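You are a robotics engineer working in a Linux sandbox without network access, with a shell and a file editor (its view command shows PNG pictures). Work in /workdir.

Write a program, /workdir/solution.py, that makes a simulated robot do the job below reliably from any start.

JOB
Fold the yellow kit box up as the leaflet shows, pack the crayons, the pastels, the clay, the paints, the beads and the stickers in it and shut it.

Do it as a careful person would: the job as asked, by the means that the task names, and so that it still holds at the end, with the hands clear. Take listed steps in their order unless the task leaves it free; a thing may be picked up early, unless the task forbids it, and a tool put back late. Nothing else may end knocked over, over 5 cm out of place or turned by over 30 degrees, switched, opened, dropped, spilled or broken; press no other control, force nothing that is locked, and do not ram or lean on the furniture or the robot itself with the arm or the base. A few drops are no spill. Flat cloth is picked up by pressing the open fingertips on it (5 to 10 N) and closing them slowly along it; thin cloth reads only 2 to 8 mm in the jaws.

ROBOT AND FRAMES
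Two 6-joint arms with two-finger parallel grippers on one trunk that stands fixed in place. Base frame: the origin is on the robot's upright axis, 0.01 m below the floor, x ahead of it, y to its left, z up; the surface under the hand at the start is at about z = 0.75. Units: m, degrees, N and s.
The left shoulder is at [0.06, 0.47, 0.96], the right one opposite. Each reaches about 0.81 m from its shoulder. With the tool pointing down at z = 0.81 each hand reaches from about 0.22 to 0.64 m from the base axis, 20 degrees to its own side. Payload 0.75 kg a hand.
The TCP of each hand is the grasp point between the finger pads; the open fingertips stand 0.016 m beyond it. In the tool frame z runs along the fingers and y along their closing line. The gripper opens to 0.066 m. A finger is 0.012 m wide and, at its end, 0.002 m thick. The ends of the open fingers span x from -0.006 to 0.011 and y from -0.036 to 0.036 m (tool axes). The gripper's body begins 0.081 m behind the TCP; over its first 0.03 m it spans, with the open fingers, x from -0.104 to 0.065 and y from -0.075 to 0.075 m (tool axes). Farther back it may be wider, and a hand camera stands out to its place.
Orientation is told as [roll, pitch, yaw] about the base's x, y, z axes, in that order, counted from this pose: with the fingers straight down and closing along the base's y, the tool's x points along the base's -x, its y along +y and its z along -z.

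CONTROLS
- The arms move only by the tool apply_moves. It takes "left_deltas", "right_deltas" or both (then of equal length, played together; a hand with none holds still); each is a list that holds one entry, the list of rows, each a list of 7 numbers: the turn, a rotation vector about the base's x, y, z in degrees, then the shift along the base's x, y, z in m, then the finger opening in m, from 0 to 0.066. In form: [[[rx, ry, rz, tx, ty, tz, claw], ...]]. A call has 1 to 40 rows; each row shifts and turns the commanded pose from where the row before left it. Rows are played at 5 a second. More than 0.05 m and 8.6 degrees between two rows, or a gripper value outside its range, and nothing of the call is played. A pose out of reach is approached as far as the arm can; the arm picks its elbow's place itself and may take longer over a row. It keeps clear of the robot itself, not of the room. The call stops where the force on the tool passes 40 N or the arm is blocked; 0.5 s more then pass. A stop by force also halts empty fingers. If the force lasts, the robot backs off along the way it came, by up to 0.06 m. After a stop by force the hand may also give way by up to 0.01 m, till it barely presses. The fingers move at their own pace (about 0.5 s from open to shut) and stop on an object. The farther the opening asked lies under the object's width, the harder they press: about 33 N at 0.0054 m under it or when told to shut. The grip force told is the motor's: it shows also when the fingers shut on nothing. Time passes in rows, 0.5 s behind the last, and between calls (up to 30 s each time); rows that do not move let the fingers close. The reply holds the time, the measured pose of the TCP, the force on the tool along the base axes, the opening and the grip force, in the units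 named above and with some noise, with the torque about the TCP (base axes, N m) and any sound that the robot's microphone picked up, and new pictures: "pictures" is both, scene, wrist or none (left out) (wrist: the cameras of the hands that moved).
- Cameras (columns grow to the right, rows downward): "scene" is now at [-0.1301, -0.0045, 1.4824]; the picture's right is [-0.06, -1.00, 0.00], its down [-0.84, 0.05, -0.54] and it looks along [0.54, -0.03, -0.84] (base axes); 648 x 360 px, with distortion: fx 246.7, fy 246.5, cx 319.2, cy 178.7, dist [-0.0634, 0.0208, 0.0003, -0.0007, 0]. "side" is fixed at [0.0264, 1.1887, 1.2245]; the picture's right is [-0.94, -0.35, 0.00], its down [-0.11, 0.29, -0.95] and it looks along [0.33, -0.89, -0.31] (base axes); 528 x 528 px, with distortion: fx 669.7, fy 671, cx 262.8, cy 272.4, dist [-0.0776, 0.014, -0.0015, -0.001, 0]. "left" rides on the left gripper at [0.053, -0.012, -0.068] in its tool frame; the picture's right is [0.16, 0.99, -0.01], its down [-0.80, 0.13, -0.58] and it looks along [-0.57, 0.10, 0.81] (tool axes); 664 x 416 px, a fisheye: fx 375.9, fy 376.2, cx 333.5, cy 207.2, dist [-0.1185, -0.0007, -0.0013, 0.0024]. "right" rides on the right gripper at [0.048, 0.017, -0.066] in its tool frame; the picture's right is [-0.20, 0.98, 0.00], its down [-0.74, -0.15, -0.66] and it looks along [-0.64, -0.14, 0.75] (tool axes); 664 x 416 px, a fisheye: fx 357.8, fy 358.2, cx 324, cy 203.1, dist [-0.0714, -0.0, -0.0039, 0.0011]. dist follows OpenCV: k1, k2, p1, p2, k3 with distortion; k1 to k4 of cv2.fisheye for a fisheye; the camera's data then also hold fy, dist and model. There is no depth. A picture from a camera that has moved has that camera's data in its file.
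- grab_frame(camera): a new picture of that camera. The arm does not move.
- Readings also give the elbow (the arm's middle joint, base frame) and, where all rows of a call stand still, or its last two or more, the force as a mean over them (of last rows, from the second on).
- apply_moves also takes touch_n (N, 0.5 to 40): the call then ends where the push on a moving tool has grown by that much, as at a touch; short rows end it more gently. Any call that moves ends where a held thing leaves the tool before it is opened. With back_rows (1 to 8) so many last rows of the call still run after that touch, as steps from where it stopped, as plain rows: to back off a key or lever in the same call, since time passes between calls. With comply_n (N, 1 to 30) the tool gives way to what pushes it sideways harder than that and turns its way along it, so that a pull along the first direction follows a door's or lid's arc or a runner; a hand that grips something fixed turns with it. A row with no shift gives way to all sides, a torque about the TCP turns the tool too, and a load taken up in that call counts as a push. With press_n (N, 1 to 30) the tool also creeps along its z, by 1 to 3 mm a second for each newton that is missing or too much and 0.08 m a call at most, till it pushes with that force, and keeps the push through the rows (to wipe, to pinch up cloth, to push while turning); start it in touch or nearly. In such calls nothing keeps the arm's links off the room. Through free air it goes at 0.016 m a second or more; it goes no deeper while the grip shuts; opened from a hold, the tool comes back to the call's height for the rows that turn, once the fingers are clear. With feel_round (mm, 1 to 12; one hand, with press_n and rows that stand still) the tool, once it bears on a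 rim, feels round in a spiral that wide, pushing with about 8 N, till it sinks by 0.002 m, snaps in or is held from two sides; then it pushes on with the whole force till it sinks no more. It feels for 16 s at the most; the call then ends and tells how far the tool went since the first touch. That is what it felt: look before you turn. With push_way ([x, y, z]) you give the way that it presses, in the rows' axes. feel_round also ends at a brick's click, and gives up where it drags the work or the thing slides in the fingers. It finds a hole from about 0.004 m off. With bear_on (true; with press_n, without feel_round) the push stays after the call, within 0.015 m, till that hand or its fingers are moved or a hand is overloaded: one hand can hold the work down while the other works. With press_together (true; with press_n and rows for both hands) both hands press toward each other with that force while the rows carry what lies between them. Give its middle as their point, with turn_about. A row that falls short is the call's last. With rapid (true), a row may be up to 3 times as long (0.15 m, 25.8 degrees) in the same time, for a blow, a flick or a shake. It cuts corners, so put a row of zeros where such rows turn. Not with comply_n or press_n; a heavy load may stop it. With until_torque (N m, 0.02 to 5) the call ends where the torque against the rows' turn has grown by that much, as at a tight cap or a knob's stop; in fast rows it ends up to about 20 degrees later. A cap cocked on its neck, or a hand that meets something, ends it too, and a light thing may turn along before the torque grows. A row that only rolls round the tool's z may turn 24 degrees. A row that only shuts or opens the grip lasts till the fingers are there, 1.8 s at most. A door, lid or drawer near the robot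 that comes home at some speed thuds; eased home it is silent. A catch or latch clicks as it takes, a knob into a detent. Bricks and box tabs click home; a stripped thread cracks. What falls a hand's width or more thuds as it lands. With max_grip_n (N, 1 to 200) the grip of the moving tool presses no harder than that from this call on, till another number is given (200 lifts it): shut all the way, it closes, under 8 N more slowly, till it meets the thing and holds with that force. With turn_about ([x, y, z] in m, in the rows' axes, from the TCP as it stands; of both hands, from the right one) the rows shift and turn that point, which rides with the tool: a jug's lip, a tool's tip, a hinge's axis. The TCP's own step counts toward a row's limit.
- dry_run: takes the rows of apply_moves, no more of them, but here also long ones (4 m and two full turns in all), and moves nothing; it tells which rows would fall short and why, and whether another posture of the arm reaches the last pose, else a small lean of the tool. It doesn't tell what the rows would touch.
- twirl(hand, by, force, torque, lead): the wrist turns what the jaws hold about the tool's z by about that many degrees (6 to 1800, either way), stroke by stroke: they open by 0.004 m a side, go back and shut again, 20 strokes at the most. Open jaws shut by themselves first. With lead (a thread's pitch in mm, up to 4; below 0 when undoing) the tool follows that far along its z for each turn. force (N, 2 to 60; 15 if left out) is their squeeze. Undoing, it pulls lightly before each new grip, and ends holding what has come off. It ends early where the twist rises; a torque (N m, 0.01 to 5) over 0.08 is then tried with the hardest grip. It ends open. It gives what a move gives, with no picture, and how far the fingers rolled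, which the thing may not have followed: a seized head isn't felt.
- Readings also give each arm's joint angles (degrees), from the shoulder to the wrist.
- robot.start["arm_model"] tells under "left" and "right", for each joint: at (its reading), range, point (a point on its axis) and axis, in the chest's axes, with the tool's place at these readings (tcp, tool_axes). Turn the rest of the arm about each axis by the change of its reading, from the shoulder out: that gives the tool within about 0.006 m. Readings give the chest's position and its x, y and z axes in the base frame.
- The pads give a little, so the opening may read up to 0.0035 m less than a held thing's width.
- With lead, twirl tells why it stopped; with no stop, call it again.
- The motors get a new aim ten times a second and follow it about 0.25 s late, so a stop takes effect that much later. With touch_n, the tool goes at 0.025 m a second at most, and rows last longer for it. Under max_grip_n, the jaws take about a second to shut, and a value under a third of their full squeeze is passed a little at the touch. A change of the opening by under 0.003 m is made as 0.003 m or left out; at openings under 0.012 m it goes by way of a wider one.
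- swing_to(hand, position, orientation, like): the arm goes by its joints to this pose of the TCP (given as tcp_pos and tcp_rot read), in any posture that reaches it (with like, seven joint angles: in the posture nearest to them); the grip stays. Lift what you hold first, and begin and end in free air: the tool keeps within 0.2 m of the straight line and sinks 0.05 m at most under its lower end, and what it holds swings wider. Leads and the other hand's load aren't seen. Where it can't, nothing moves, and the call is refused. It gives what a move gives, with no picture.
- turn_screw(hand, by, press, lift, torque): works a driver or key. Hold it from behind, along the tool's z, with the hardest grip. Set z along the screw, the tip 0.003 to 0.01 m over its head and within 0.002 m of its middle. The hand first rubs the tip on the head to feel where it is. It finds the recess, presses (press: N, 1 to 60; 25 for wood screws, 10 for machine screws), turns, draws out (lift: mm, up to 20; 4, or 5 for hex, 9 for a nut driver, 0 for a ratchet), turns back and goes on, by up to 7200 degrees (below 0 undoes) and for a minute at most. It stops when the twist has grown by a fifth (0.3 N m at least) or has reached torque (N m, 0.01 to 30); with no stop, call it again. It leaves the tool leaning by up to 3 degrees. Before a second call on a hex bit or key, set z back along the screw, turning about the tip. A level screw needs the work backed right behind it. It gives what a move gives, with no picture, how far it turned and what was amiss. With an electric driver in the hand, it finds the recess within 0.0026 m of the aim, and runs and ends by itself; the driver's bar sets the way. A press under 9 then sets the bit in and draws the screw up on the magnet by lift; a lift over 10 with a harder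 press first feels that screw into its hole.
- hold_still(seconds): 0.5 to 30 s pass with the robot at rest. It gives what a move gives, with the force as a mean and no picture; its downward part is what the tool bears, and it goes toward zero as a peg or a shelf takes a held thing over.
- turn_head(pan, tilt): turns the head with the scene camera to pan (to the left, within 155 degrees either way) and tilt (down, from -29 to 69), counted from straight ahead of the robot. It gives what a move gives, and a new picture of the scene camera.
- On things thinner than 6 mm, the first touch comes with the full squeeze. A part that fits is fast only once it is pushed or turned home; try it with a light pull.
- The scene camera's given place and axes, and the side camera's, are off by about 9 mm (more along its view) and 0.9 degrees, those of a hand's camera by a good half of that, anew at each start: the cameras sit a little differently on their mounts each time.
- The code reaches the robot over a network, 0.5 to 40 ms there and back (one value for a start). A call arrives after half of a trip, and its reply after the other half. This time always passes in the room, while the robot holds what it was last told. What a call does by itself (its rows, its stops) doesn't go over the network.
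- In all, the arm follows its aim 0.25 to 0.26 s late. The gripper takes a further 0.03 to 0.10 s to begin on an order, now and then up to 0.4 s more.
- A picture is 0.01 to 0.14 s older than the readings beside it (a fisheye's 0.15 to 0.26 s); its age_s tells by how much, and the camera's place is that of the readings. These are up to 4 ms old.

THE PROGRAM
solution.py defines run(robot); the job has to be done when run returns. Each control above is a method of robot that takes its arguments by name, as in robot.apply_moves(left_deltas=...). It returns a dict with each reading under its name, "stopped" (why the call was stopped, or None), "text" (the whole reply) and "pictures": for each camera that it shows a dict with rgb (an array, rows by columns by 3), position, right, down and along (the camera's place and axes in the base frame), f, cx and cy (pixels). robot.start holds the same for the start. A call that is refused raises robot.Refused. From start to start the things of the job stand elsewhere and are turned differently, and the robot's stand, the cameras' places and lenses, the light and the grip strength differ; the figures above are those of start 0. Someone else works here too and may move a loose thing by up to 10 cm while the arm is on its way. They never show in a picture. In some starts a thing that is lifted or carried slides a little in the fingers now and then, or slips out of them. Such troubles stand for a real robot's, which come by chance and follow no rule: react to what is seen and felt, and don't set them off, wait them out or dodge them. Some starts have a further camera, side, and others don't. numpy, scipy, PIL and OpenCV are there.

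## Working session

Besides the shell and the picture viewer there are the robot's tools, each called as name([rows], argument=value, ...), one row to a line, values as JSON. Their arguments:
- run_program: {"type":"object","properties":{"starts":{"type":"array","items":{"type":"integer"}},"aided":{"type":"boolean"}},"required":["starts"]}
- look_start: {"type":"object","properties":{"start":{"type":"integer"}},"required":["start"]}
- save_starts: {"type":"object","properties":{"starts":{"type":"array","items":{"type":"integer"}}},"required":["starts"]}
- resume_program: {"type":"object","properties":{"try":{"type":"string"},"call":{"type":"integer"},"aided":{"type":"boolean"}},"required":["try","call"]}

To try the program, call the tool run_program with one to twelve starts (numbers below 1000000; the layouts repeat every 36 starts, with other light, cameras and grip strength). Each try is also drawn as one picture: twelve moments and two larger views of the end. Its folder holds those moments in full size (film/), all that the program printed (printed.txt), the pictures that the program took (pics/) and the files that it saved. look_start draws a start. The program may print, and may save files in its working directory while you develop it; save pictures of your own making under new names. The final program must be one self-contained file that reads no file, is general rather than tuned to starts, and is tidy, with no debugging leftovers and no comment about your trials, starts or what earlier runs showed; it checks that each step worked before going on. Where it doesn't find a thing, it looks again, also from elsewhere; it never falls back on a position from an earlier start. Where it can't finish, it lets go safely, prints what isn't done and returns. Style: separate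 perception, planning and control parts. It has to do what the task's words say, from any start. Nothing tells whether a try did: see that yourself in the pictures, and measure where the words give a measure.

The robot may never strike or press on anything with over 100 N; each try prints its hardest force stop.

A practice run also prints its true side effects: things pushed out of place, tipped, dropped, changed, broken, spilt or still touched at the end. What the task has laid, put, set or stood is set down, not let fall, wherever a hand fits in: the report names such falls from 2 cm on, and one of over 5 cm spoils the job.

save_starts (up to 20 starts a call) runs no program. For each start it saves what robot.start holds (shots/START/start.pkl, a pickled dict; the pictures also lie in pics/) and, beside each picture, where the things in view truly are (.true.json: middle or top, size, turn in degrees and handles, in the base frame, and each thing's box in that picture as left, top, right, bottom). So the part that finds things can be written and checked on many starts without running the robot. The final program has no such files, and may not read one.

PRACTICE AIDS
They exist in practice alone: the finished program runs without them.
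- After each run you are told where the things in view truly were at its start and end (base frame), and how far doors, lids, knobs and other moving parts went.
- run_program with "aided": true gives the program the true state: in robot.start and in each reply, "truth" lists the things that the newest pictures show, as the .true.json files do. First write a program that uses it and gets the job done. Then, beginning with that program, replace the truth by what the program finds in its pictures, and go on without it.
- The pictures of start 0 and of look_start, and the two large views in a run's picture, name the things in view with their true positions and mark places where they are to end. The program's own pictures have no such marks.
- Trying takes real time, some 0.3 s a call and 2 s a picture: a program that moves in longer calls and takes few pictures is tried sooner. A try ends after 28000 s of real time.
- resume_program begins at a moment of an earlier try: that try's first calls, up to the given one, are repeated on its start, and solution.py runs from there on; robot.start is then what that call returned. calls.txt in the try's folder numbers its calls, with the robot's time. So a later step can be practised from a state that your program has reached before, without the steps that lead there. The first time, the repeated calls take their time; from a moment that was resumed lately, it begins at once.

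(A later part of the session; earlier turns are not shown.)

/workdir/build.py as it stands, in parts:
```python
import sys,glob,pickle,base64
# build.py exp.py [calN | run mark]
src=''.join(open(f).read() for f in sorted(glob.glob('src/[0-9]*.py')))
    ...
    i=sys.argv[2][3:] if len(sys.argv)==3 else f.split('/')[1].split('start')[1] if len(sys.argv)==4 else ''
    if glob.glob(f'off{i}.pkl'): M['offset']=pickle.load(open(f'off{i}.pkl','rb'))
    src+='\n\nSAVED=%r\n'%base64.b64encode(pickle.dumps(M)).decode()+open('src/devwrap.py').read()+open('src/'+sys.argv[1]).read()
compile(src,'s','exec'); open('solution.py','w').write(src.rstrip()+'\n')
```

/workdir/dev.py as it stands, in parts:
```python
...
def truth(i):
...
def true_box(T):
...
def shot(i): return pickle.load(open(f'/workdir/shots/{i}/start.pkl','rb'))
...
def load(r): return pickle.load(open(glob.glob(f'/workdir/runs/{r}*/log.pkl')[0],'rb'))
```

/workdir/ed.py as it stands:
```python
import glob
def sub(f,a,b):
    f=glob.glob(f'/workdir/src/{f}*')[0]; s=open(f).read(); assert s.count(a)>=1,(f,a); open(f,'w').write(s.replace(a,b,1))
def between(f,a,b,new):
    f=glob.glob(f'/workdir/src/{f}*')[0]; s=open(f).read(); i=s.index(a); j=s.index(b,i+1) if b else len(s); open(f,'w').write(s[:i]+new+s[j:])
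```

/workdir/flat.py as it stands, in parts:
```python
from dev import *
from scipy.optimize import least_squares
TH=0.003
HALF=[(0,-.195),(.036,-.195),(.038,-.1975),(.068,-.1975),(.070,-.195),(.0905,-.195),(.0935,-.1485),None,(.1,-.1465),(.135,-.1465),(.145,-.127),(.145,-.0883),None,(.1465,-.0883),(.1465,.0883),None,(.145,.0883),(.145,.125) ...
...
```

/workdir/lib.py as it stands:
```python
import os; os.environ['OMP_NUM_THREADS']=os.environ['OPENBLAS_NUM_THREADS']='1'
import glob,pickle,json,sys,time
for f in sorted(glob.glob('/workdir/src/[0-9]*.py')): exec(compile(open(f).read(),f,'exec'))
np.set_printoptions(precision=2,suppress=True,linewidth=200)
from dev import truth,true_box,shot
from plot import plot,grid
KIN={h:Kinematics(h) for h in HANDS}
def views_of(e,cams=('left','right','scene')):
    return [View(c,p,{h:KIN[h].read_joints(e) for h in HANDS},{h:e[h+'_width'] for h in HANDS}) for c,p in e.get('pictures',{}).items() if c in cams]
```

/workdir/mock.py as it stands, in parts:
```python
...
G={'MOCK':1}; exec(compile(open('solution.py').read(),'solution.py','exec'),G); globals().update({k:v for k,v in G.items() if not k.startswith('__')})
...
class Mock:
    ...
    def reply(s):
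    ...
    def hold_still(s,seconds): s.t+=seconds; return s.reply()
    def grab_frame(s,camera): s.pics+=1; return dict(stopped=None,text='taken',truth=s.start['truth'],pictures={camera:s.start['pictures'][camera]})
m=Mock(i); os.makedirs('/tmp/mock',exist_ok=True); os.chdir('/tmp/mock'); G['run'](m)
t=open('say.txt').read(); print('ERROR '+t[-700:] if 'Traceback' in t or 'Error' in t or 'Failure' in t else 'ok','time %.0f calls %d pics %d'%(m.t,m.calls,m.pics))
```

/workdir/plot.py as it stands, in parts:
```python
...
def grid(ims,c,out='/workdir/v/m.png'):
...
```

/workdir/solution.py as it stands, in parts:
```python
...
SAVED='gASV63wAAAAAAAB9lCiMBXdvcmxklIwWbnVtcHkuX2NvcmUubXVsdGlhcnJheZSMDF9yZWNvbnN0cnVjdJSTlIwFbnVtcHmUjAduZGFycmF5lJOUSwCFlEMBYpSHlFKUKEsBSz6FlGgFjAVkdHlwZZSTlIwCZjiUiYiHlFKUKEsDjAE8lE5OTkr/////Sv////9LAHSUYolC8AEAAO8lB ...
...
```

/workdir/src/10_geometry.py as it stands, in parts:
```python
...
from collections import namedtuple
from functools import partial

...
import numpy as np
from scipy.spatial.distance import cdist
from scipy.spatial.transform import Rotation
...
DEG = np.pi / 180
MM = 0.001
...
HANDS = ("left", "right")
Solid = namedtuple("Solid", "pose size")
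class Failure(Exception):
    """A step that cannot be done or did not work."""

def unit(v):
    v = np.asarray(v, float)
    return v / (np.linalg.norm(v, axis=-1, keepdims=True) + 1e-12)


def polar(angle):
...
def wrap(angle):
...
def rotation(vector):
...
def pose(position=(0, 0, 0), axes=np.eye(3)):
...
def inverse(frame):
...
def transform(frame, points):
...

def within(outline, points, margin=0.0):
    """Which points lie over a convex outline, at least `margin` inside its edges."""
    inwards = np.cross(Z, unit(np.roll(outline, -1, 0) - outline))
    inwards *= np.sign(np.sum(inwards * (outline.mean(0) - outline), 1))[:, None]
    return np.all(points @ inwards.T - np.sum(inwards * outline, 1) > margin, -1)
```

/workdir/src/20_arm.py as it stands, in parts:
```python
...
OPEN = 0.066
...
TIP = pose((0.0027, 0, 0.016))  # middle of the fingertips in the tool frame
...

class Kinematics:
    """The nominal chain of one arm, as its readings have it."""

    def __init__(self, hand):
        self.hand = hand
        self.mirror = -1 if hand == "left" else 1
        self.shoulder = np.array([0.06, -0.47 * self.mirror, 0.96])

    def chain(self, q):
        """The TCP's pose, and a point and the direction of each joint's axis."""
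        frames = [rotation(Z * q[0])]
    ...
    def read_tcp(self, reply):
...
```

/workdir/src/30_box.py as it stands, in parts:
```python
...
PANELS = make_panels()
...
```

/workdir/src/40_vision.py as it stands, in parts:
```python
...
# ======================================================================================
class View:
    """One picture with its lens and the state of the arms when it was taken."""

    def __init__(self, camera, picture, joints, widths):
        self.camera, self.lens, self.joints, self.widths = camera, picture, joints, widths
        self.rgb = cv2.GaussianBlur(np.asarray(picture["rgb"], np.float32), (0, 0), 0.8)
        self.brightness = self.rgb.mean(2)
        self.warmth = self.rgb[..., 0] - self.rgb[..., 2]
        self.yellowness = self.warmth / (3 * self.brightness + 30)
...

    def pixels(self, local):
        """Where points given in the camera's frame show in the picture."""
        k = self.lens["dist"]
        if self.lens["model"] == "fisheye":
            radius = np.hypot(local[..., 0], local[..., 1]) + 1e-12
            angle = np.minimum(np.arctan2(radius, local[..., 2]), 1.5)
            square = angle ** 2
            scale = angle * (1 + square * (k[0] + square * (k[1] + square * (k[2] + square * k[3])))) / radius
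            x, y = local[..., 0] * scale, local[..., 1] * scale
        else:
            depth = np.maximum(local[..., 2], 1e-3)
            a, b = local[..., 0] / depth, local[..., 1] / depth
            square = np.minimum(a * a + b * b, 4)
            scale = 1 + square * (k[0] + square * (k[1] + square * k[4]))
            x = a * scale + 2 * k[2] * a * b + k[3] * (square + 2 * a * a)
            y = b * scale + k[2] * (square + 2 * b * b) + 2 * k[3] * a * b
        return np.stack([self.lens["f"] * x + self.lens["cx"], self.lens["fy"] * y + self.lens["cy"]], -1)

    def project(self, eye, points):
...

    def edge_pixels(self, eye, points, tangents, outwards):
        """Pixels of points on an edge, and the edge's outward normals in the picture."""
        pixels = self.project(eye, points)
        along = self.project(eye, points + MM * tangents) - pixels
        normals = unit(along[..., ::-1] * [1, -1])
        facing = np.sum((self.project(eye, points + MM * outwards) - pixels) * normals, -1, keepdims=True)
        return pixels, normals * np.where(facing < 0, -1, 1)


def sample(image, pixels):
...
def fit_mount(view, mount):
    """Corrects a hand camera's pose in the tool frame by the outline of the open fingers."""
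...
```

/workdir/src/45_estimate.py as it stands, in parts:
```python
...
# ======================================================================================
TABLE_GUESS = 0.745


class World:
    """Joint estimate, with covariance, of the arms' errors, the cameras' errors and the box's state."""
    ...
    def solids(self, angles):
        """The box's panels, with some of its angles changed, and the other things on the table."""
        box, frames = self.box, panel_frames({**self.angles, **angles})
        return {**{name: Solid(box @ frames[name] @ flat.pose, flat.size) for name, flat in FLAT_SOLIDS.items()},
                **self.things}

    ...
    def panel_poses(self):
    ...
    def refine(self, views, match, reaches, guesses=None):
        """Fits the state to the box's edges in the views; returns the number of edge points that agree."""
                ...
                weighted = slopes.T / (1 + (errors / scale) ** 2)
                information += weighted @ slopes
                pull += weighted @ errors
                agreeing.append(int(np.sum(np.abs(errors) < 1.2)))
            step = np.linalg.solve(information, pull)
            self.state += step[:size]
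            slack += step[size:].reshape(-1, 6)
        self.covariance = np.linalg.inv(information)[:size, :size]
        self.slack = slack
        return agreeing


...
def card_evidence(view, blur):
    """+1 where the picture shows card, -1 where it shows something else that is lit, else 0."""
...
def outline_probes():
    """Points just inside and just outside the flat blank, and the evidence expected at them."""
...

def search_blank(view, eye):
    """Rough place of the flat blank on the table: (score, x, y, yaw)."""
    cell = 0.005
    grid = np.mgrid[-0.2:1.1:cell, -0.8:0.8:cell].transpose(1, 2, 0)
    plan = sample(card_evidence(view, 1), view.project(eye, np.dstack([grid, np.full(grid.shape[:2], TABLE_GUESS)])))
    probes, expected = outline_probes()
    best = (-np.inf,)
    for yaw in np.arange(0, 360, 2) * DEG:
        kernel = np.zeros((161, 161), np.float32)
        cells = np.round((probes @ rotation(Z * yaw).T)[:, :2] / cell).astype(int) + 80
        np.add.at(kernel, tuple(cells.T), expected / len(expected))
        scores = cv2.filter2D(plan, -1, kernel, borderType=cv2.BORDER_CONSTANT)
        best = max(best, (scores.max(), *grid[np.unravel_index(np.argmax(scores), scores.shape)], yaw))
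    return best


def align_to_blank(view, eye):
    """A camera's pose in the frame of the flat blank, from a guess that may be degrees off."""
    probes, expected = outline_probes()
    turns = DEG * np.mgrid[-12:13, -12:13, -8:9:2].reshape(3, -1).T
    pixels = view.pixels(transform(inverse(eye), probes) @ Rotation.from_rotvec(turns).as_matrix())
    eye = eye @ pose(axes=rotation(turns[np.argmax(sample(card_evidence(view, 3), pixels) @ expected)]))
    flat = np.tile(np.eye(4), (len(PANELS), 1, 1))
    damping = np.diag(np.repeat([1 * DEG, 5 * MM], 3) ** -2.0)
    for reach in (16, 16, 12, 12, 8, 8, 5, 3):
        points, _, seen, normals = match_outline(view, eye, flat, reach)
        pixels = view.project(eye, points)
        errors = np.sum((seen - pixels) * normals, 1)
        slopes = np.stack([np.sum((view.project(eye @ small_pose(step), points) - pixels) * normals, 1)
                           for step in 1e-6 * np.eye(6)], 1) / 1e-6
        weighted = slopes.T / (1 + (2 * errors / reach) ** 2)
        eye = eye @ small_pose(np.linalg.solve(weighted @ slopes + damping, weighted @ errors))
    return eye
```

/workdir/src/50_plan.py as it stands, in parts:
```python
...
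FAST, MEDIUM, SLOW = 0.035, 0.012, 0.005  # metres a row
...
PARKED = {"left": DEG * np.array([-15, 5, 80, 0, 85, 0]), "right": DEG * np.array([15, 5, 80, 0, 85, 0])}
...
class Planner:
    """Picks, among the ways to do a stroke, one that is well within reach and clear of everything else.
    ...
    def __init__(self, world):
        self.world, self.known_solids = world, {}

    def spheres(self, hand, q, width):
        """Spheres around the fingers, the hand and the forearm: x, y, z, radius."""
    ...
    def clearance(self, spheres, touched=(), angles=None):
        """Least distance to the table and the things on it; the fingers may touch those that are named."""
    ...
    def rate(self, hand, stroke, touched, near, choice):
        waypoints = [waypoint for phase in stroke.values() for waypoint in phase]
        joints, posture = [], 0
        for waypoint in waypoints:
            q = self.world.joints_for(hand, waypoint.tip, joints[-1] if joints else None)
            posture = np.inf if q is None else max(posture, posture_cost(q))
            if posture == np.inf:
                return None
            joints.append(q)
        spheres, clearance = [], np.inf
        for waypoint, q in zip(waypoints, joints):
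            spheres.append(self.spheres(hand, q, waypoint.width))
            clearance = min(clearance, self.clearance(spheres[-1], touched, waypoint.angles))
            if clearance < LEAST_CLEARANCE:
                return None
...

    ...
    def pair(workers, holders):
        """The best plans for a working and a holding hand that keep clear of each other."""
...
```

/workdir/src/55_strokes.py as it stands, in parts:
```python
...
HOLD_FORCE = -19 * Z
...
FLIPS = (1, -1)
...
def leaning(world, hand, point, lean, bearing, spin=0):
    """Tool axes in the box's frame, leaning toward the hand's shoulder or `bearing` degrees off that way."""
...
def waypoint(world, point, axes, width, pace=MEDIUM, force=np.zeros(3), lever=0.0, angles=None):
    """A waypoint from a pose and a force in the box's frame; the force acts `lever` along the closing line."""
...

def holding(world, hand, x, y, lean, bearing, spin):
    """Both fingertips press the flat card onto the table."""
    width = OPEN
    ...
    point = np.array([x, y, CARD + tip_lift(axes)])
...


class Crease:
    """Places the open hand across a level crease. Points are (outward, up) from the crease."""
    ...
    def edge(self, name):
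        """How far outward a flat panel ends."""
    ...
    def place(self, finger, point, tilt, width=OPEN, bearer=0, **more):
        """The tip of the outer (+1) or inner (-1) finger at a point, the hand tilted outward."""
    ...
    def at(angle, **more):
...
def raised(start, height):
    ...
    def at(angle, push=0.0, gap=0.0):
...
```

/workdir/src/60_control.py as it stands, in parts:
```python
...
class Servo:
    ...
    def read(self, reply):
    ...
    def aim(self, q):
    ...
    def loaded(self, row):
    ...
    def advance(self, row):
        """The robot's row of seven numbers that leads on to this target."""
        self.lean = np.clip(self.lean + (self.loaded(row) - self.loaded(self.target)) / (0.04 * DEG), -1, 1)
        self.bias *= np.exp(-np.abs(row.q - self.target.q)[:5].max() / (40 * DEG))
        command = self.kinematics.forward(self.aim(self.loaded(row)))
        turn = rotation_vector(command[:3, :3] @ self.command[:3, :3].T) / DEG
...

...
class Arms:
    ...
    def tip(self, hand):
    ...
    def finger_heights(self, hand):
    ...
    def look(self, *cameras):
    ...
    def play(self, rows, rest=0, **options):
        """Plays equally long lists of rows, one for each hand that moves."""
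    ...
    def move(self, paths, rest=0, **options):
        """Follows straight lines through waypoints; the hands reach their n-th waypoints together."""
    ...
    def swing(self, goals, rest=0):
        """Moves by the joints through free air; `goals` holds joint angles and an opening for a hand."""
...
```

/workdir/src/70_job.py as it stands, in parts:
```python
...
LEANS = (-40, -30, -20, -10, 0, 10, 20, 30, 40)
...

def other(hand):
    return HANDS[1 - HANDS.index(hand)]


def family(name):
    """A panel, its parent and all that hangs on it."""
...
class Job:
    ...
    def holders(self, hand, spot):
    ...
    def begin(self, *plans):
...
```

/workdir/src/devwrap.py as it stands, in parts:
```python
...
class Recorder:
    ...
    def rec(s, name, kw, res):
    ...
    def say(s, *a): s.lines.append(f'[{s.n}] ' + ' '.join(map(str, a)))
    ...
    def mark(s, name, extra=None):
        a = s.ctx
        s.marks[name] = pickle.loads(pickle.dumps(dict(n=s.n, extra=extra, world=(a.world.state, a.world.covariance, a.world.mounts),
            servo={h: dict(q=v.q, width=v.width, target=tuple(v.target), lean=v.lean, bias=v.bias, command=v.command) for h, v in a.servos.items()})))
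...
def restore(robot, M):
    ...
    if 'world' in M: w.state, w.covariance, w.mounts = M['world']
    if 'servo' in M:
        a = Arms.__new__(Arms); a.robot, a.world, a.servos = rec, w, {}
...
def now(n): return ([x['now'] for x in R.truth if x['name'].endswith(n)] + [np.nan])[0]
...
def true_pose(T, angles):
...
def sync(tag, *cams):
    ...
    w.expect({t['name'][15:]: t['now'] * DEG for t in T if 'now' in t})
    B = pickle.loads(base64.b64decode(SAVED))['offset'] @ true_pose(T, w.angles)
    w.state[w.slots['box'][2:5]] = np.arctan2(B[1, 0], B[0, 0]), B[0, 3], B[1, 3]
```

View /workdir/v/m.png

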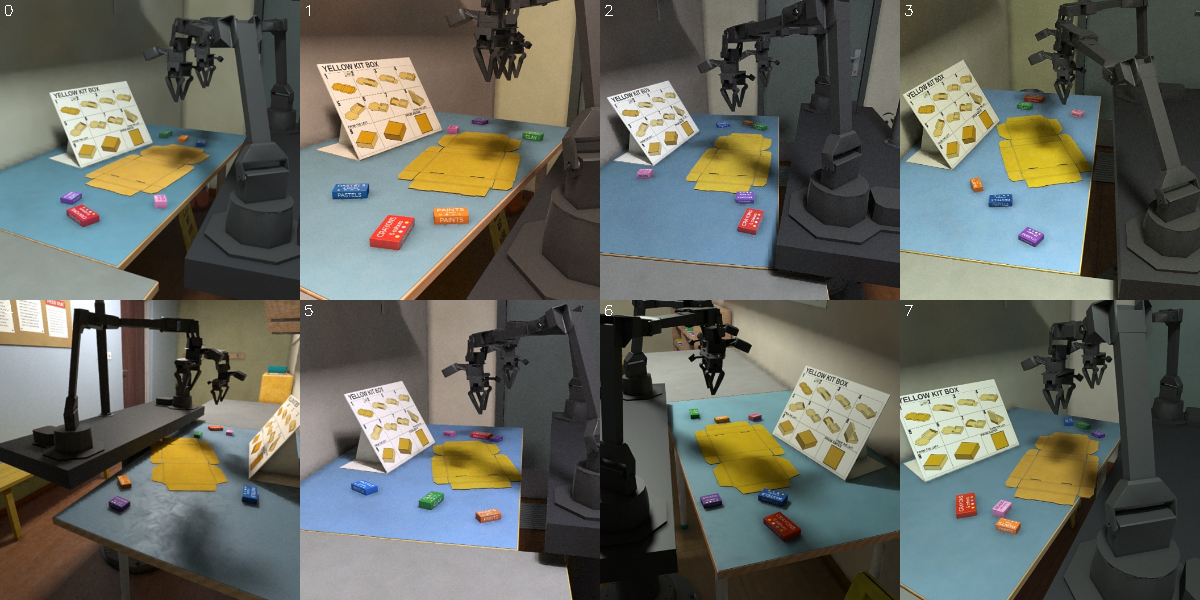

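```bash
cd /workdir && python3 - <<'E'
from ed import *
sub('10','from scipy.spatial.distance','from scipy.optimize import least_squares\nfrom scipy.spatial.distance')
sub('10','from functools import partial','from functools import cached_property, partial')
sub('10','def within(','''def corners(solid):
    return transform(solid.pose, np.array(list(itertools.product((-0.5, 0.5), repeat=3))) * solid.size)


def level_pose(x, y, z, yaw):
    return pose((x, y, z), rotation(Z * yaw))


def within(''')
sub('40','class View:','''Pack = namedtuple("Pack", "size hue saturation")
PACKS = {"crayons": Pack(MM * np.array([87, 51.5, 18]), 5, 0.68), "pastels": Pack(MM * np.array([75, 43, 19]), 214, 0.62),
         "clay": Pack(MM * np.array([70, 36, 21]), 128, 0.56), "paints": Pack(MM * np.array([62, 32, 18]), 27, 0.7),
         "beads": Pack(MM * np.array([48, 36, 21]), 333, 0.42), "stickers": Pack(MM * np.array([52, 40, 16]), 272, 0.42)}
COLOURS = [*PACKS, "table", "card", "grey", "dark"]


class View:''')
sub('40','    def pixels(self','''    @cached_property
    def labels(self):
        """For each pixel, the number of the nearest of COLOURS."""
        hue, saturation, value = cv2.split(cv2.cvtColor(self.rgb / 255, cv2.COLOR_RGB2HSV))

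        def typical(first, last, least, default):
            chosen = (hue > first) & (hue < last) & (saturation > least) & (value > 0.25)
            return (np.median(hue[chosen]), np.median(saturation[chosen])) if chosen.mean() > 0.01 else default

        tints = {name: pack[1:] for name, pack in PACKS.items()}
        tints.update(table=typical(140, 245, 0.13, (200, 0.3)), card=typical(34, 65, 0.45, (44, 0.68)), grey=(0, 0))
        tints["table"] = (tints["table"][0], min(tints["table"][1], 0.48))
        tints["pastels"] = (214, max(0.58, tints["table"][1] + 0.26))
        tints["paints"] = (tints["card"][0] - 15, tints["card"][1])
        nearness = [2 * size * saturation * np.cos((hue - angle) * DEG) - size ** 2 for angle, size in tints.values()]
        return np.where(value > 0.13, np.argmax(nearness, 0), COLOURS.index("dark"))

    def mask(self, *colours):
        return np.isin(self.labels, [COLOURS.index(colour) for colour in colours]).astype(np.float32)

    def pixels(self''')
E
cat > src/47_things.py <<'E'
# ======================================================================================
# Perception: the packs and the leaflet
# ======================================================================================
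LEAFLET_SIZE, LEAFLET_LEAN = np.array([0.004, 0.42, 0.3]), 30 * DEG


def rectangle(length, width, yaw):
    """A turned rectangle as a mask of plan cells."""
    x, y, _ = np.moveaxis(CELL * np.mgrid[-20:21, -20:21, :1].transpose(1, 2, 3, 0)[:, :, 0] @ rotation(Z * yaw), -1, 0)
    return ((np.abs(x) < length / 2) & (np.abs(y) < width / 2)).astype(np.float32)


def average(plan, mask):
    return cv2.filter2D(plan, -1, mask / mask.sum(), borderType=cv2.BORDER_CONSTANT)


def find_pack(view, eye, name, ground, allowed=True):
    """A pack that lies at the height `ground` in the allowed cells of the plan, as a solid, or None."""
    size = PACKS[name].size
    pixels = plan_pixels(view, eye, ground + size[2] / 2)
    own, bare = sample(view.mask(name), pixels), sample(view.mask("table", "card"), pixels)
    best = (-np.inf,)
    for yaw in np.arange(0, 180, 15) * DEG:
        ring = rectangle(*size[:2] + 0.04, yaw) - rectangle(*size[:2] + 0.016, yaw)
        scores = (average(own, rectangle(*size[:2], yaw)) - average(own, ring)) * (average(bare, ring) > 0.3) * allowed
        best = max(best, (scores.max(), *PLAN[np.unravel_index(np.argmax(scores), scores.shape)], yaw))
    if best[0] < 0.4:
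        return None
    return fit_pack(view, eye, name, ground, *best[1:])


def fit_pack(view, eye, name, ground, x, y, yaw):
    """Fits a pack's place and size to how far its patch of colour reaches in each direction."""
    def solid(values):
        size = PACKS[name].size * values[3]
        return Solid(level_pose(*values[:2], ground + size[2] / 2, values[2]), size)

    start = np.array([x, y, yaw, 1])
    around = np.zeros(view.labels.shape, np.uint8)
    roomy = solid(start)._replace(size=PACKS[name].size + (0.03, 0.03, 0))
    cv2.fillConvexPoly(around, cv2.convexHull(view.project(eye, corners(roomy)).astype(np.int32)), 1)
    patch = cv2.morphologyEx(view.mask(name).astype(np.uint8) * around, cv2.MORPH_CLOSE, np.ones((5, 5)))
    _, parts, stats, _ = cv2.connectedComponentsWithStats(cv2.morphologyEx(patch, cv2.MORPH_OPEN, np.ones((3, 3))))
    if len(stats) < 2:
        return None
    large = 1 + np.flatnonzero(stats[1:, cv2.CC_STAT_AREA] > 0.1 * stats[1:, cv2.CC_STAT_AREA].max())
    directions = polar(np.arange(0, 360, 5) * DEG)
    reach = (np.argwhere(np.isin(parts, large))[:, ::-1] @ directions).max(0) + 0.5
    fit = least_squares(lambda values: np.r_[(view.project(eye, corners(solid(values))) @ directions).max(0) - reach,
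                                             np.full(20, (values[3] - 1) / 0.1)],
                        start, loss="soft_l1", x_scale=(MM, MM, DEG, 0.02))
    return solid(fit.x)


def find_leaflet(view, eye, table):
    """The leaflet as a leaning slab, from where its white lower edge stands on the table, or None."""
    pixels = plan_pixels(view, eye, table)
    lit = np.median(view.brightness[view.mask("table") > 0])
    plan = sample(view.mask("grey") * (view.brightness > 0.8 * lit) - view.mask("table"), pixels)
    half = LEAFLET_SIZE[1] / 2
    along = np.linspace(0.01 - half, half - 0.01, 40)
    white = [(x, y, 0) for x in (0.005, 0.012) for y in along]
    bare = [(-x, y, 0) for x, y, _ in white] + [(x, side * (half + y), 0) for x in (0.005, 0.012)
                                                 for side in (1, -1) for y in np.arange(0.01, 0.07, 0.01)]
    score, x, y, yaw = search_plan(plan, np.array(white + bare), np.repeat([1, -1], [len(white), len(bare)]), range(-60, 61))
    if score < 0.5:
        return None
    return Solid(level_pose(x, y, table, yaw) @ pose(axes=rotation(Y * LEAFLET_LEAN)) @ pose(LEAFLET_SIZE * Z / 2), LEAFLET_SIZE)


E
python3 - <<'E'
from ed import *
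between('45','def search_blank','def align_to_blank','''def plan_pixels(view, eye, height):
    """Where the cells of a level plan of the table show in a picture."""
    return view.project(eye, np.dstack([PLAN, np.full(PLAN.shape[:2], height)]))


def search_plan(plan, probes, expected, yaws):
    """Where a pattern of probes best finds what it expects: (score, x, y, yaw)."""
    best = (-np.inf,)
    for yaw in DEG * np.array(yaws):
        kernel = np.zeros((201, 201), np.float32)
        cells = np.round((probes @ rotation(Z * yaw).T)[:, :2] / CELL).astype(int) + 100
        np.add.at(kernel, tuple(cells.T), expected / len(expected))
        scores = cv2.filter2D(plan, -1, kernel, borderType=cv2.BORDER_CONSTANT)
        best = max(best, (scores.max(), *PLAN[np.unravel_index(np.argmax(scores), scores.shape)], yaw))
    return best


def search_blank(view, eye):
    """Rough place of the flat blank on the table: (score, x, y, yaw)."""
    plan = sample(card_evidence(view, 1), plan_pixels(view, eye, TABLE_GUESS))
    return search_plan(plan, *outline_probes(), range(0, 360, 2))


''')
sub('45','TABLE_GUESS = 0.745\n','TABLE_GUESS = 0.745\nCELL = 0.004\nPLAN = np.mgrid[0:1:CELL, -0.8:0.8:CELL].transpose(1, 2, 0)\n')
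E
cat > t2.py <<'E'
from lib import *
ims=[];E=[];t0=time.time()
for i in range(36):
    e=shot(i); v=views_of(e,('scene',))[0]; T=truth(i); B=true_box(T)
    eye=B@align_to_blank(v,inverse(B)@v.given_pose); im=np.asarray(v.lens['rgb'])[...,::-1].copy(); s=''
    for n in PACKS:
        p=find_pack(v,eye,n,B[2,3])
        if p is None: s+=' miss '+n; continue
        cv2.polylines(im,[cv2.convexHull(v.project(eye,corners(p)).round().astype(np.int32))],True,(255,255,255))
        if n not in T: continue
        d=np.r_[(p.pose[:2,3]-T[n]['centre'][:2])/MM,wrap(2*(np.arctan2(p.pose[1,0],p.pose[0,0])-T[n]['yaw']*DEG))/2/DEG,100*(p.size[0]/T[n]['size'][0]-1)]; E.append(d)
        if np.abs(d).max()>12: s+=' %s %s'%(n,d.round())
    l=find_leaflet(v,eye,B[2,3])
    if l: cv2.polylines(im,[cv2.convexHull(v.project(eye,corners(l)).round().astype(np.int32))],True,(0,0,255))
    else: s+=' NO LEAFLET'
    if s: print(i,s)
    im=im[0:240,150:490]; cv2.putText(im,str(i),(3,15),0,.5,(255,255,255)); ims.append(im)
print(np.median(np.abs(E),0),time.time()-t0); grid(ims[:16],4)
E
python3 t2.py
```

```text
0  crayons [  2.  -0.   3. -14.] beads [  3.   1. -28. -20.]
1  paints [  1.  -2.   5. -14.]
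2  beads [  6.   7.  -2. -25.]
3  paints [  8.  -2.  20. -16.]
4  beads [ 4.  2. 86. -2.]
5  miss pastels paints [  4.  -1.  -1. -18.]
6  paints [  2.  -4.  -2. -13.]
7  paints [  3.  -2.  -3. -16.] beads [  5.  -1.  -9. -20.]
8  crayons [-413.  128.   88.   -6.]
9  paints [  6.  -0.   2. -14.] beads [ -5.   1.  26. -30.]
12  beads [  4.  -4.   3. -23.] miss stickers
13  paints [-343. -302.   57.   13.] beads [  2.  -1.  -9. -17.]
14  beads [  4.  -2. -70.  -4.]
16  stickers [  4.  -1. -13.  -3.]
17  crayons [  2.  -4. -12. -12.]
18  miss crayons miss pastels paints [-267. -478.  -74.    3.]
20  crayons [ -2.  -5.   1. -15.] paints [-281.  308.   68.    9.]
21  miss crayons
23  paints [  2.  -5.  -8. -13.] beads [  4.  -3.   5. -14.] stickers [  3.   0.   4. -13.]
24  beads [ -0.  -1. -22. -15.]
25  pastels [  6.  18.  84. -23.] paints [-163. -128.   49.   20.] beads [ -1.  -1.   3. -14.]
26  crayons [ -0.  13. -14. -31.]
27  crayons [ -1.  -5.  13. -16.] miss pastels clay [10.  5. 12. -6.] paints [ -7.  -2.   6. -13.] stickers [ -0.  -1.   2. -14.]
28  miss paints
29  paints [  0.  -3.   8. -17.]
31  pastels [ -7.  10. -69. -24.] beads [ 3. -5. 66. -6.]
32  crayons [  1.  -3.  -1. -14.] pastels [ -1.  -2.   3. -12.] clay [  0.  17. -70. -36.] beads [ 1. -4. 84. -6.]
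33  crayons [ -7. -12.   2. -29.]
34  stickers [  6.   5. -21. -13.]
[2.0422 2.0527 2.1696 5.9417] 61.69217133522034
```

View /workdir/v/m.png

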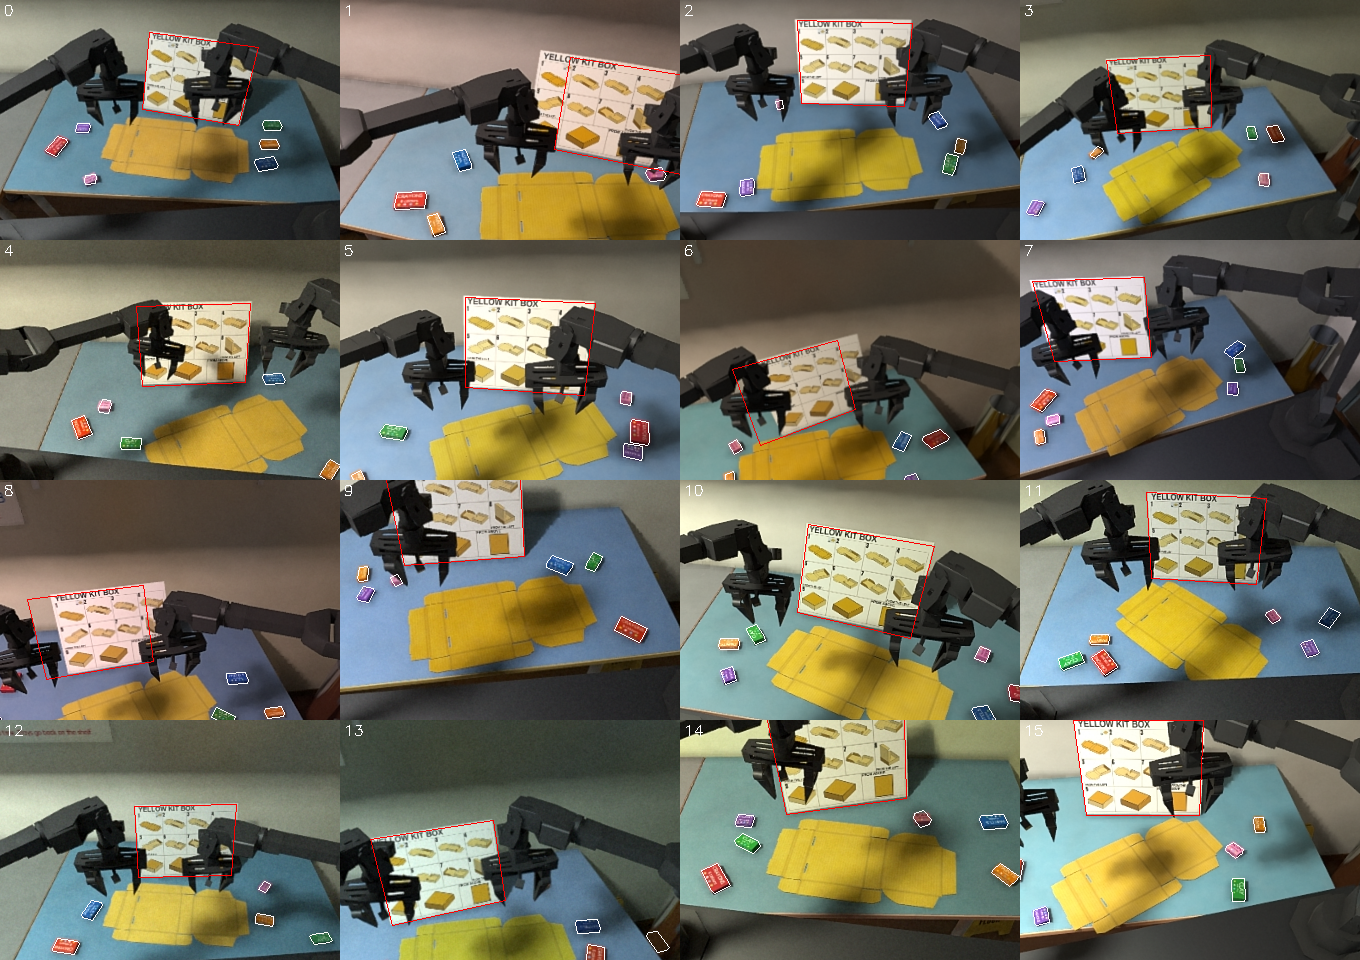

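```bash
cd /workdir && python3 - <<'E'
from ed import *
between('40','    @cached_property','    def mask(','''    @cached_property
    def chroma(self):
        """Each pixel's saturation and hue as one complex number."""
        hue, saturation, _ = cv2.split(cv2.cvtColor(self.rgb / 255, cv2.COLOR_RGB2HSV))
        return tint(hue, saturation)

    @cached_property
    def tints(self):
        """The chroma of each of COLOURS in this picture's light."""
        hue, saturation = np.angle(self.chroma, deg=True) % 360, np.abs(self.chroma)

        def typical(first, last, least, default):
            chosen = (hue > first) & (hue < last) & (saturation > least) & (self.brightness > 55)
            return (np.median(hue[chosen]), np.median(saturation[chosen])) if chosen.mean() > 0.01 else default

        table, card = typical(140, 245, 0.13, (200, 0.3)), typical(34, 65, 0.45, (44, 0.68))
        tints = {name: tint(pack.hue, pack.saturation) for name, pack in PACKS.items()}
        tints.update(table=tint(table[0], min(table[1], 0.48)), card=tint(*card), grey=0)
        tints.update(pastels=tint(214, max(0.58, abs(tints["table"]) + 0.26)), paints=tint(card[0] - 15, card[1]))
        return tints

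    @cached_property
    def labels(self):
        """For each pixel, the number of the nearest of COLOURS."""
        nearest = np.argmin([np.abs(self.chroma - each) for each in self.tints.values()], 0)
        return np.where(self.rgb.max(2) > 33, nearest, COLOURS.index("dark"))

''')
sub('40','class View:','''def tint(hue, saturation):
    return saturation * np.exp(1j * DEG * hue)


class View:''')
sub('40','    def edge_pixels(','''    def silhouette(self, eye, *bodies):
        """Mask of what convex bodies, each given by its corners, cover in the picture."""
        mask = np.zeros(self.brightness.shape, np.uint8)
        for body in bodies:
            cv2.fillConvexPoly(mask, cv2.convexHull(np.round(self.project(eye, body)).astype(np.int32)), 1)
        return mask > 0

    def edge_pixels(''')
between('47','def find_pack','    best =','''def find_pack(view, eye, name, ground, allowed=True):
    """A pack that lies at the height `ground` within the allowed pixels, as a solid, or None."""
    size = PACKS[name].size
    pixels = plan_pixels(view, eye, ground + size[2] / 2)
    own = sample((view.mask(name) + 0.7 * view.mask(*LOOKALIKES.get(name, ()))) * allowed, pixels)
    bare = sample(view.mask("table", "card"), pixels)
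''')
sub('47',' > 0.3) * allowed',' > 0.3)')
sub('47','LEAFLET_SIZE, ','LOOKALIKES = {"paints": ["card"], "crayons": ["paints"], "beads": ["crayons"]}\nLEAFLET_SIZE, ')
between('47','    around = np.zeros','    _, parts','''    colour = view.chroma[view.silhouette(eye, corners(solid([x, y, yaw, 0.8])))]
    rivals = np.min([np.abs(view.chroma - view.tints[other]) for other in ("table", "card", "grey")], 0)
    patch = np.abs(view.chroma - np.median(colour.real) - 1j * np.median(colour.imag)) < np.minimum(rivals, 0.35)
    patch &= view.silhouette(eye, corners(solid(start)._replace(size=PACKS[name].size + (0.03, 0.03, 0))))
    patch = cv2.morphologyEx(patch.astype(np.uint8), cv2.MORPH_CLOSE, np.ones((5, 5)))
''')
between('47','    fit = least_squares','\n\ndef find_leaflet','''
    def misfit(values):
        return np.r_[(view.project(eye, corners(solid(values))) @ directions).max(0) - reach, 45 * (values[3] - 1)]

    fits = [least_squares(misfit, start + (0, 0, turn, 0), loss="soft_l1", x_scale=(MM, MM, DEG, 0.02))
            for turn in (0, np.pi / 2)]
    return solid(min(fits, key=lambda fit: fit.cost).x)


def find_packs(view, world, names):
    """Those of the named packs that the picture shows on the table."""
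    eye, found = world.eye(view), {}
    allowed = ~view.silhouette(eye, *(transform(frame, panel.outline) for frame, panel in zip(world.panel_poses(), PANELS.values())))
    for name in (name for name in PACKS if name in names):
        pack = find_pack(view, eye, name, world.table, allowed)
        if pack:
            found[name] = pack
            allowed &= ~view.silhouette(eye, corners(pack))
    return found
''')
E
cat > t2.py <<'E'
from lib import *
E=[]
for i in range(40):
    e=shot(i); v=views_of(e,('scene',))[0]; T=truth(i); B=true_box(T)
    if i>=36: T={t['name']:t for t in json.load(open(f'shots/{i}/pics/000_scene.true.json'))['things']}; B=true_box(T)
    v.given_pose=B@align_to_blank(v,inverse(B)@v.given_pose); s=''; w=World(KIN); w.state[w.slots['box']]=[0,0,np.arctan2(B[1,0],B[0,0]),*B[:3,3]]
    P=find_packs(v,w,PACKS)
    for n in PACKS:
        p=P.get(n)
        if p is None: s+=' miss '+n; continue
        if n not in T: continue
        d=np.r_[(p.pose[:2,3]-T[n]['centre'][:2])/MM,wrap(2*(np.arctan2(p.pose[1,0],p.pose[0,0])-T[n]['yaw']*DEG))/2/DEG,100*(p.size[0]/T[n]['size'][0]-1)]; E.append(d)
        if np.abs(d).max()>20: s+=' %s %s'%(n,d.round())
    if s: print(i,s)
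print(np.median(np.abs(E),0))
E
python3 t2.py
```

```text
5  miss pastels
6  paints [ -2. -11.  75.   4.]
8  crayons [-426.  -84.  -82.   26.]
9  beads [ -5.   1.  -1. -21.]
12  miss stickers
13  paints [-355. -301.   57.   42.]
18  crayons [-335. -211.  -65.   32.] miss pastels paints [-267. -365.  -75.   23.]
20  paints [-375. -468.   65.   37.]
21  crayons [-420. -301.   -2.   27.]
25  pastels [  7.  18.  85. -24.]
26  crayons [ -3.  12. -14. -23.]
27  crayons [-164. -276.  -77.   20.] miss pastels
28  paints [-455. -747.   79.   -9.]
31  pastels [ -4.   7. -15. -22.]
32  clay [  0.  14. -67. -28.]
36  stickers [  5.  12. -76. -24.]
39  paints [-380.  135.  -33.   36.]
[1.9212 2.1952 2.0851 5.1063]
```

```bash
cd /workdir && python3 - <<'E'
from ed import *
sub('47','view.mask("table", "card"), pixels','view.mask("table"), pixels')
sub('47','(average(bare, ring) > 0.3)','np.minimum(average(bare, ring) / 0.55, 1)')
sub('47','    return solid(min(fits, key=lambda fit: fit.cost).x)','    best = min(fits, key=lambda fit: fit.cost).x\n    return solid(best) if 0.75 < best[3] < 1.18 else None')
E
python3 t2.py
```

```text
5  miss pastels
8  miss crayons
9  beads [ -5.   1.  -1. -21.]
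12  miss stickers
13  miss paints
18  miss crayons miss pastels
21  miss crayons
25  pastels [  7.  18.  85. -24.]
26  crayons [ -3.  12. -14. -23.]
27  miss pastels
28  miss paints
31  pastels [ -4.   7. -15. -22.]
32  miss clay
36  stickers [  5.  13. -78. -23.]
39  miss paints
[1.7454 2.0499 1.9696 4.9884]
```

```bash
cd /workdir && python3 - <<'E'
from ed import *
sub('60','''        self.lean = np.clip(self.lean + (self.loaded(row) - self.loaded(self.target)) / (0.04 * DEG), -1, 1)
''','''        loaded = self.loaded(row)
        self.lean = np.clip(self.lean + (loaded - self.loaded(self.target)) / (0.04 * DEG) + (loaded - row.q) / (0.5 * DEG), -1, 1)
''')
sub('60','self.aim(self.loaded(row))','self.aim(loaded)')
sub('50','''world):
        self.world, self.known_solids = world, {}''','''world, margin=0.0):
        self.world, self.margin, self.known_solids = world, margin, {}''')
sub('50','self.clearance(spheres[-1], touched, waypoint.angles))','self.clearance(spheres[-1], touched, waypoint.angles) - self.margin)')
sub('45','''                **self.things}''','''                **self.things, "base plate": BASE_PLATE}''')
sub('45','        self.slack = slack\n','')
sub('20','\n\nclass Kinematics','BASE_PLATE = Solid(pose((-0.015, 0, 0.8)), np.array([0.4, 1.2, 0.07]))\n\n\nclass Kinematics')
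sub('55','def holding(','''def viewing(world, hand, target, distance, lean, bearing, spin):
    """The hand's camera looks past the fingers at a point."""
    axes = leaning(world, hand, target, lean, bearing, spin)
    eye = pose(axes=axes) @ inverse(TIP) @ world.mounts[hand]
    return {"approach": [waypoint(world, target - transform(eye, distance * unit((0, -0.15, 1))), axes, OPEN, FAST)]}


def holding(''')
E
cat > src/65_watch.py <<'E'
# ======================================================================================
# Control: looking
# ======================================================================================
CALIBRATION_VIEWS = 7


class Watcher:
    """Takes the cameras to where they see what is needed and keeps the world up to date."""

    def __init__(self, arms):
        self.arms, self.world, self.robot = arms, arms.world, arms.robot

    def overview(self, pan=0):
        self.arms.swing({hand: (PARKED[hand], OPEN) for hand in HANDS})
        return self.arms.views(self.robot.turn_head(pan=pan, tilt=52))[0]

    def note_things(self, view):
        self.world.things.update(find_packs(view, self.world, PACKS))
        leaflet = find_leaflet(view, self.world.eye(view), self.world.table)
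        if leaflet:
            self.world.things["leaflet"] = leaflet

    def calibration_postures(self, hand):
        """Postures as unlike each other as can be, from all of which the hand sees the flat blank."""
        targets = {"left": (-0.08, 0.03), "right": (0.05, 0.22)}[hand]
        choices = dict(target=[y * Y for y in targets], distance=(0.22, 0.3), lean=(10, 25, 40),
                       bearing=range(-120, 121, 40), spin=range(-150, 151, 60))
        here = self.arms.servos[hand].q
        plans = Planner(self.world, margin=0.04).plans(hand, partial(viewing, self.world, hand), choices, (), here)
        options = np.array([plan.joints[0] for plan in plans if plan.cost < 1.5
                            and (self.world.tip(hand, plan.joints[0]) @ self.world.mounts[hand])[2, 2] < -0.65])
        chosen = [options[0]]
        while len(chosen) < CALIBRATION_VIEWS:
            chosen.append(options[np.argmax(cdist(options, chosen, "seuclidean", V=options.var(0)).min(1))])
        return sorted(chosen, key=lambda q: q[5])

    def calibrate(self):
        world = self.world
        for view in self.arms.views(self.robot.start):
            if view.camera in HANDS:
                given = inverse(world.kinematics[view.camera].read_tcp(self.robot.start)) @ view.given_pose
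                world.mounts[view.camera] = fit_mount(view, given)
        for pan in (0, 25, -25):
            scene = self.overview(pan)
            score, x, y, yaw = search_blank(scene, scene.given_pose)
            if score > 0.5:
                break
        else:
            raise Failure("the flat box is not to be seen")
        world.state[world.slots["box"]] = 0, 0, yaw, x, y, TABLE_GUESS
        self.note_things(scene)
        views = [scene]
        for hand in HANDS:
            for q in self.calibration_postures(hand):
                self.arms.swing({other(hand): (PARKED[other(hand)], OPEN), hand: (q, OPEN)}, rest=3)
                views += self.arms.look(hand)
        guesses = [align_to_blank(view, inverse(world.box) @ world.eye(view)) for view in views]
        agreeing = world.refine(views, match_outline, (4, 4, 4, 8, 5, 3, 3), guesses)
        R.say('agreeing', agreeing)
        self.note_things(scene)


E
python3 - <<'E'
from ed import *
sub('70','''def other(hand):
    return HANDS[1 - HANDS.index(hand)]


''','')
sub('10','def unit(','''def other(hand):
    return HANDS[1 - HANDS.index(hand)]


def unit(''')
s=open('src/devwrap.py').read()
s=s.replace("world=(a.world.state, a.world.covariance, a.world.mounts),","world=(a.world.state, a.world.covariance, a.world.mounts), things={k: tuple(v) for k, v in a.world.things.items()}, offset=s.__dict__.get('offset'),")
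s=s.replace("    if 'servo' in M:","    w.things = {k: Solid(*v) for k, v in M.get('things', {}).items()}; rec.offset = M.get('offset')\n    if 'servo' in M:")
s=s.replace("pickle.loads(base64.b64decode(SAVED))['offset'] @","R.offset @")
s+='''def calibrated(a):
    Watcher(a).calibrate(); w = a.world; R.offset = w.box @ inverse(pose(w.table * Z) @ true_pose(R.start['truth'], {})); R.mark('cal')
    T = {t['name']: t for t in R.start['truth']}
    R.say('table %.4f' % w.table, 'leaflet' in w.things, *[(transform(inverse(R.offset), w.things[n].pose[:3, 3]) - T[n]['centre'])[:2] / MM if n in w.things and n in T else n for n in PACKS])
'''
open('src/devwrap.py','w').write(s)
s=open('build.py').read().replace("if glob.glob(f'off{i}.pkl'):","if M.get('offset') is None and glob.glob(f'off{i}.pkl'):"); open('build.py','w').write(s)
s=open('mock.py').read().replace("    def grab_frame","    def turn_head(s,**kw): return dict(s.reply(),pictures={'scene':s.start['pictures']['scene']})\n    def grab_frame")
s=s.replace("m=Mock(i);","G['World'].refine=lambda s,views,*a,**k:[999]*len(views); G['align_to_blank']=lambda v,e:e\nm=Mock(i);"); open('mock.py','w').write(s)
E
cat > src/e10.py <<'E'
def experiment(a, w):
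    calibrated(a); j = Job(a)
    for n, h, alongs, spot in (('left side', 'left', (-.07, -.04), 'floor'), ('lid flap', 'right', (0, .05, -.05), None)):
        S = a.servos[h]; mv = lambda *p, **k: a.move({h: list(p)}, **k)
        def make(along, lean, flip):
            c = Crease(w, n, along, lean, flip); L = c.edge(n); gap = .005; foot = np.array([L + gap - OPEN, .5 * MM])
            P = lambda r, **k: c.place(-1, foot, r, OPEN - gap, force=HOLD_FORCE, pace=SLOW, **k)._replace(width=L - .008)
            down = c.place(-1, foot, 2.5, pace=SLOW)
            return dict(approach=[raised(down, .06), raised(down, .01)], press=[down, c.place(-1, foot, 2.5, force=HOLD_FORCE)], pinch=[P(2.5)], roll=[P(r, bearer=-1) for r in (-3, -4.5, -6, -7.5, -9, -10.5, -12, -14, -17)], leave=[c.place(-1, foot, -5), raised(down, .06)])
        P = j.plans(h, make, dict(along=alongs, lean=LEANS, flip=FLIPS), family(n), dislike=lambda lean, **_: (lean / 50) ** 2)
        if not P: R.say('no plan', n); continue
        if spot: W, H = Planner.pair(P, j.holders(other(h), spot)); both = (W, H)
        else: W = P[0]; both = (W,); a.swing({'left': (PARKED['left'], OPEN)})
        j.begin(*both); j.play('press', *both, rest=1); j.play('pinch', W, rest=9, max_grip_n=5); s = [a.finger_heights(h)[::W.choice['flip']] / MM, '%.1f' % (S.width / MM)]; w0 = S.width
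        for k, p in enumerate(W.stroke['roll']):
            mv(p); s.append('%.1f/%.1f' % (S.width / MM, R.last[h + '_gripper_force']))
            if k == 0: R.grab_frame(camera=h); s.append('a%.1f' % now(n))
            if S.width < w0 - .006: break
        R.say(n, W.choice, *s); j.play('leave', *both)
E
python3 build.py e10.py && for i in 4 11; do python3 mock.py $i & done; wait; cat /tmp/mock/say.txt
```

```text
ok time 83 calls 35 pics 15
ok time 109 calls 53 pics 16
[30] agreeing [999, 999, 999, 999, 999, 999, 999, 999, 999, 999, 999, 999, 999, 999, 999]
[30] == mark cal t 65.5
[30] table 0.7450 True [ -2.5 -10. ] [-3.4  4.7] [-1.3 -9.5] [6.1 0.4] [-4.5 -8.7] [7.1 4.5]
[48] left side {'along': -0.07, 'lean': 0, 'flip': 1} [-31.2 -29. ] 42.0 42.0/0.0 a0.0 42.0/0.0 42.0/0.0 42.0/0.0 42.0/0.0 42.0/0.0 42.0/0.0 42.0/0.0 42.0/0.0
[68] lid flap {'along': 0.05, 'lean': 0, 'flip': -1} [-16.  -14.3] 34.2 34.2/0.0 anan 34.2/0.0 34.2/0.0 34.2/0.0 34.2/0.0 34.2/0.0 34.2/0.0 34.2/0.0 34.2/0.0
```

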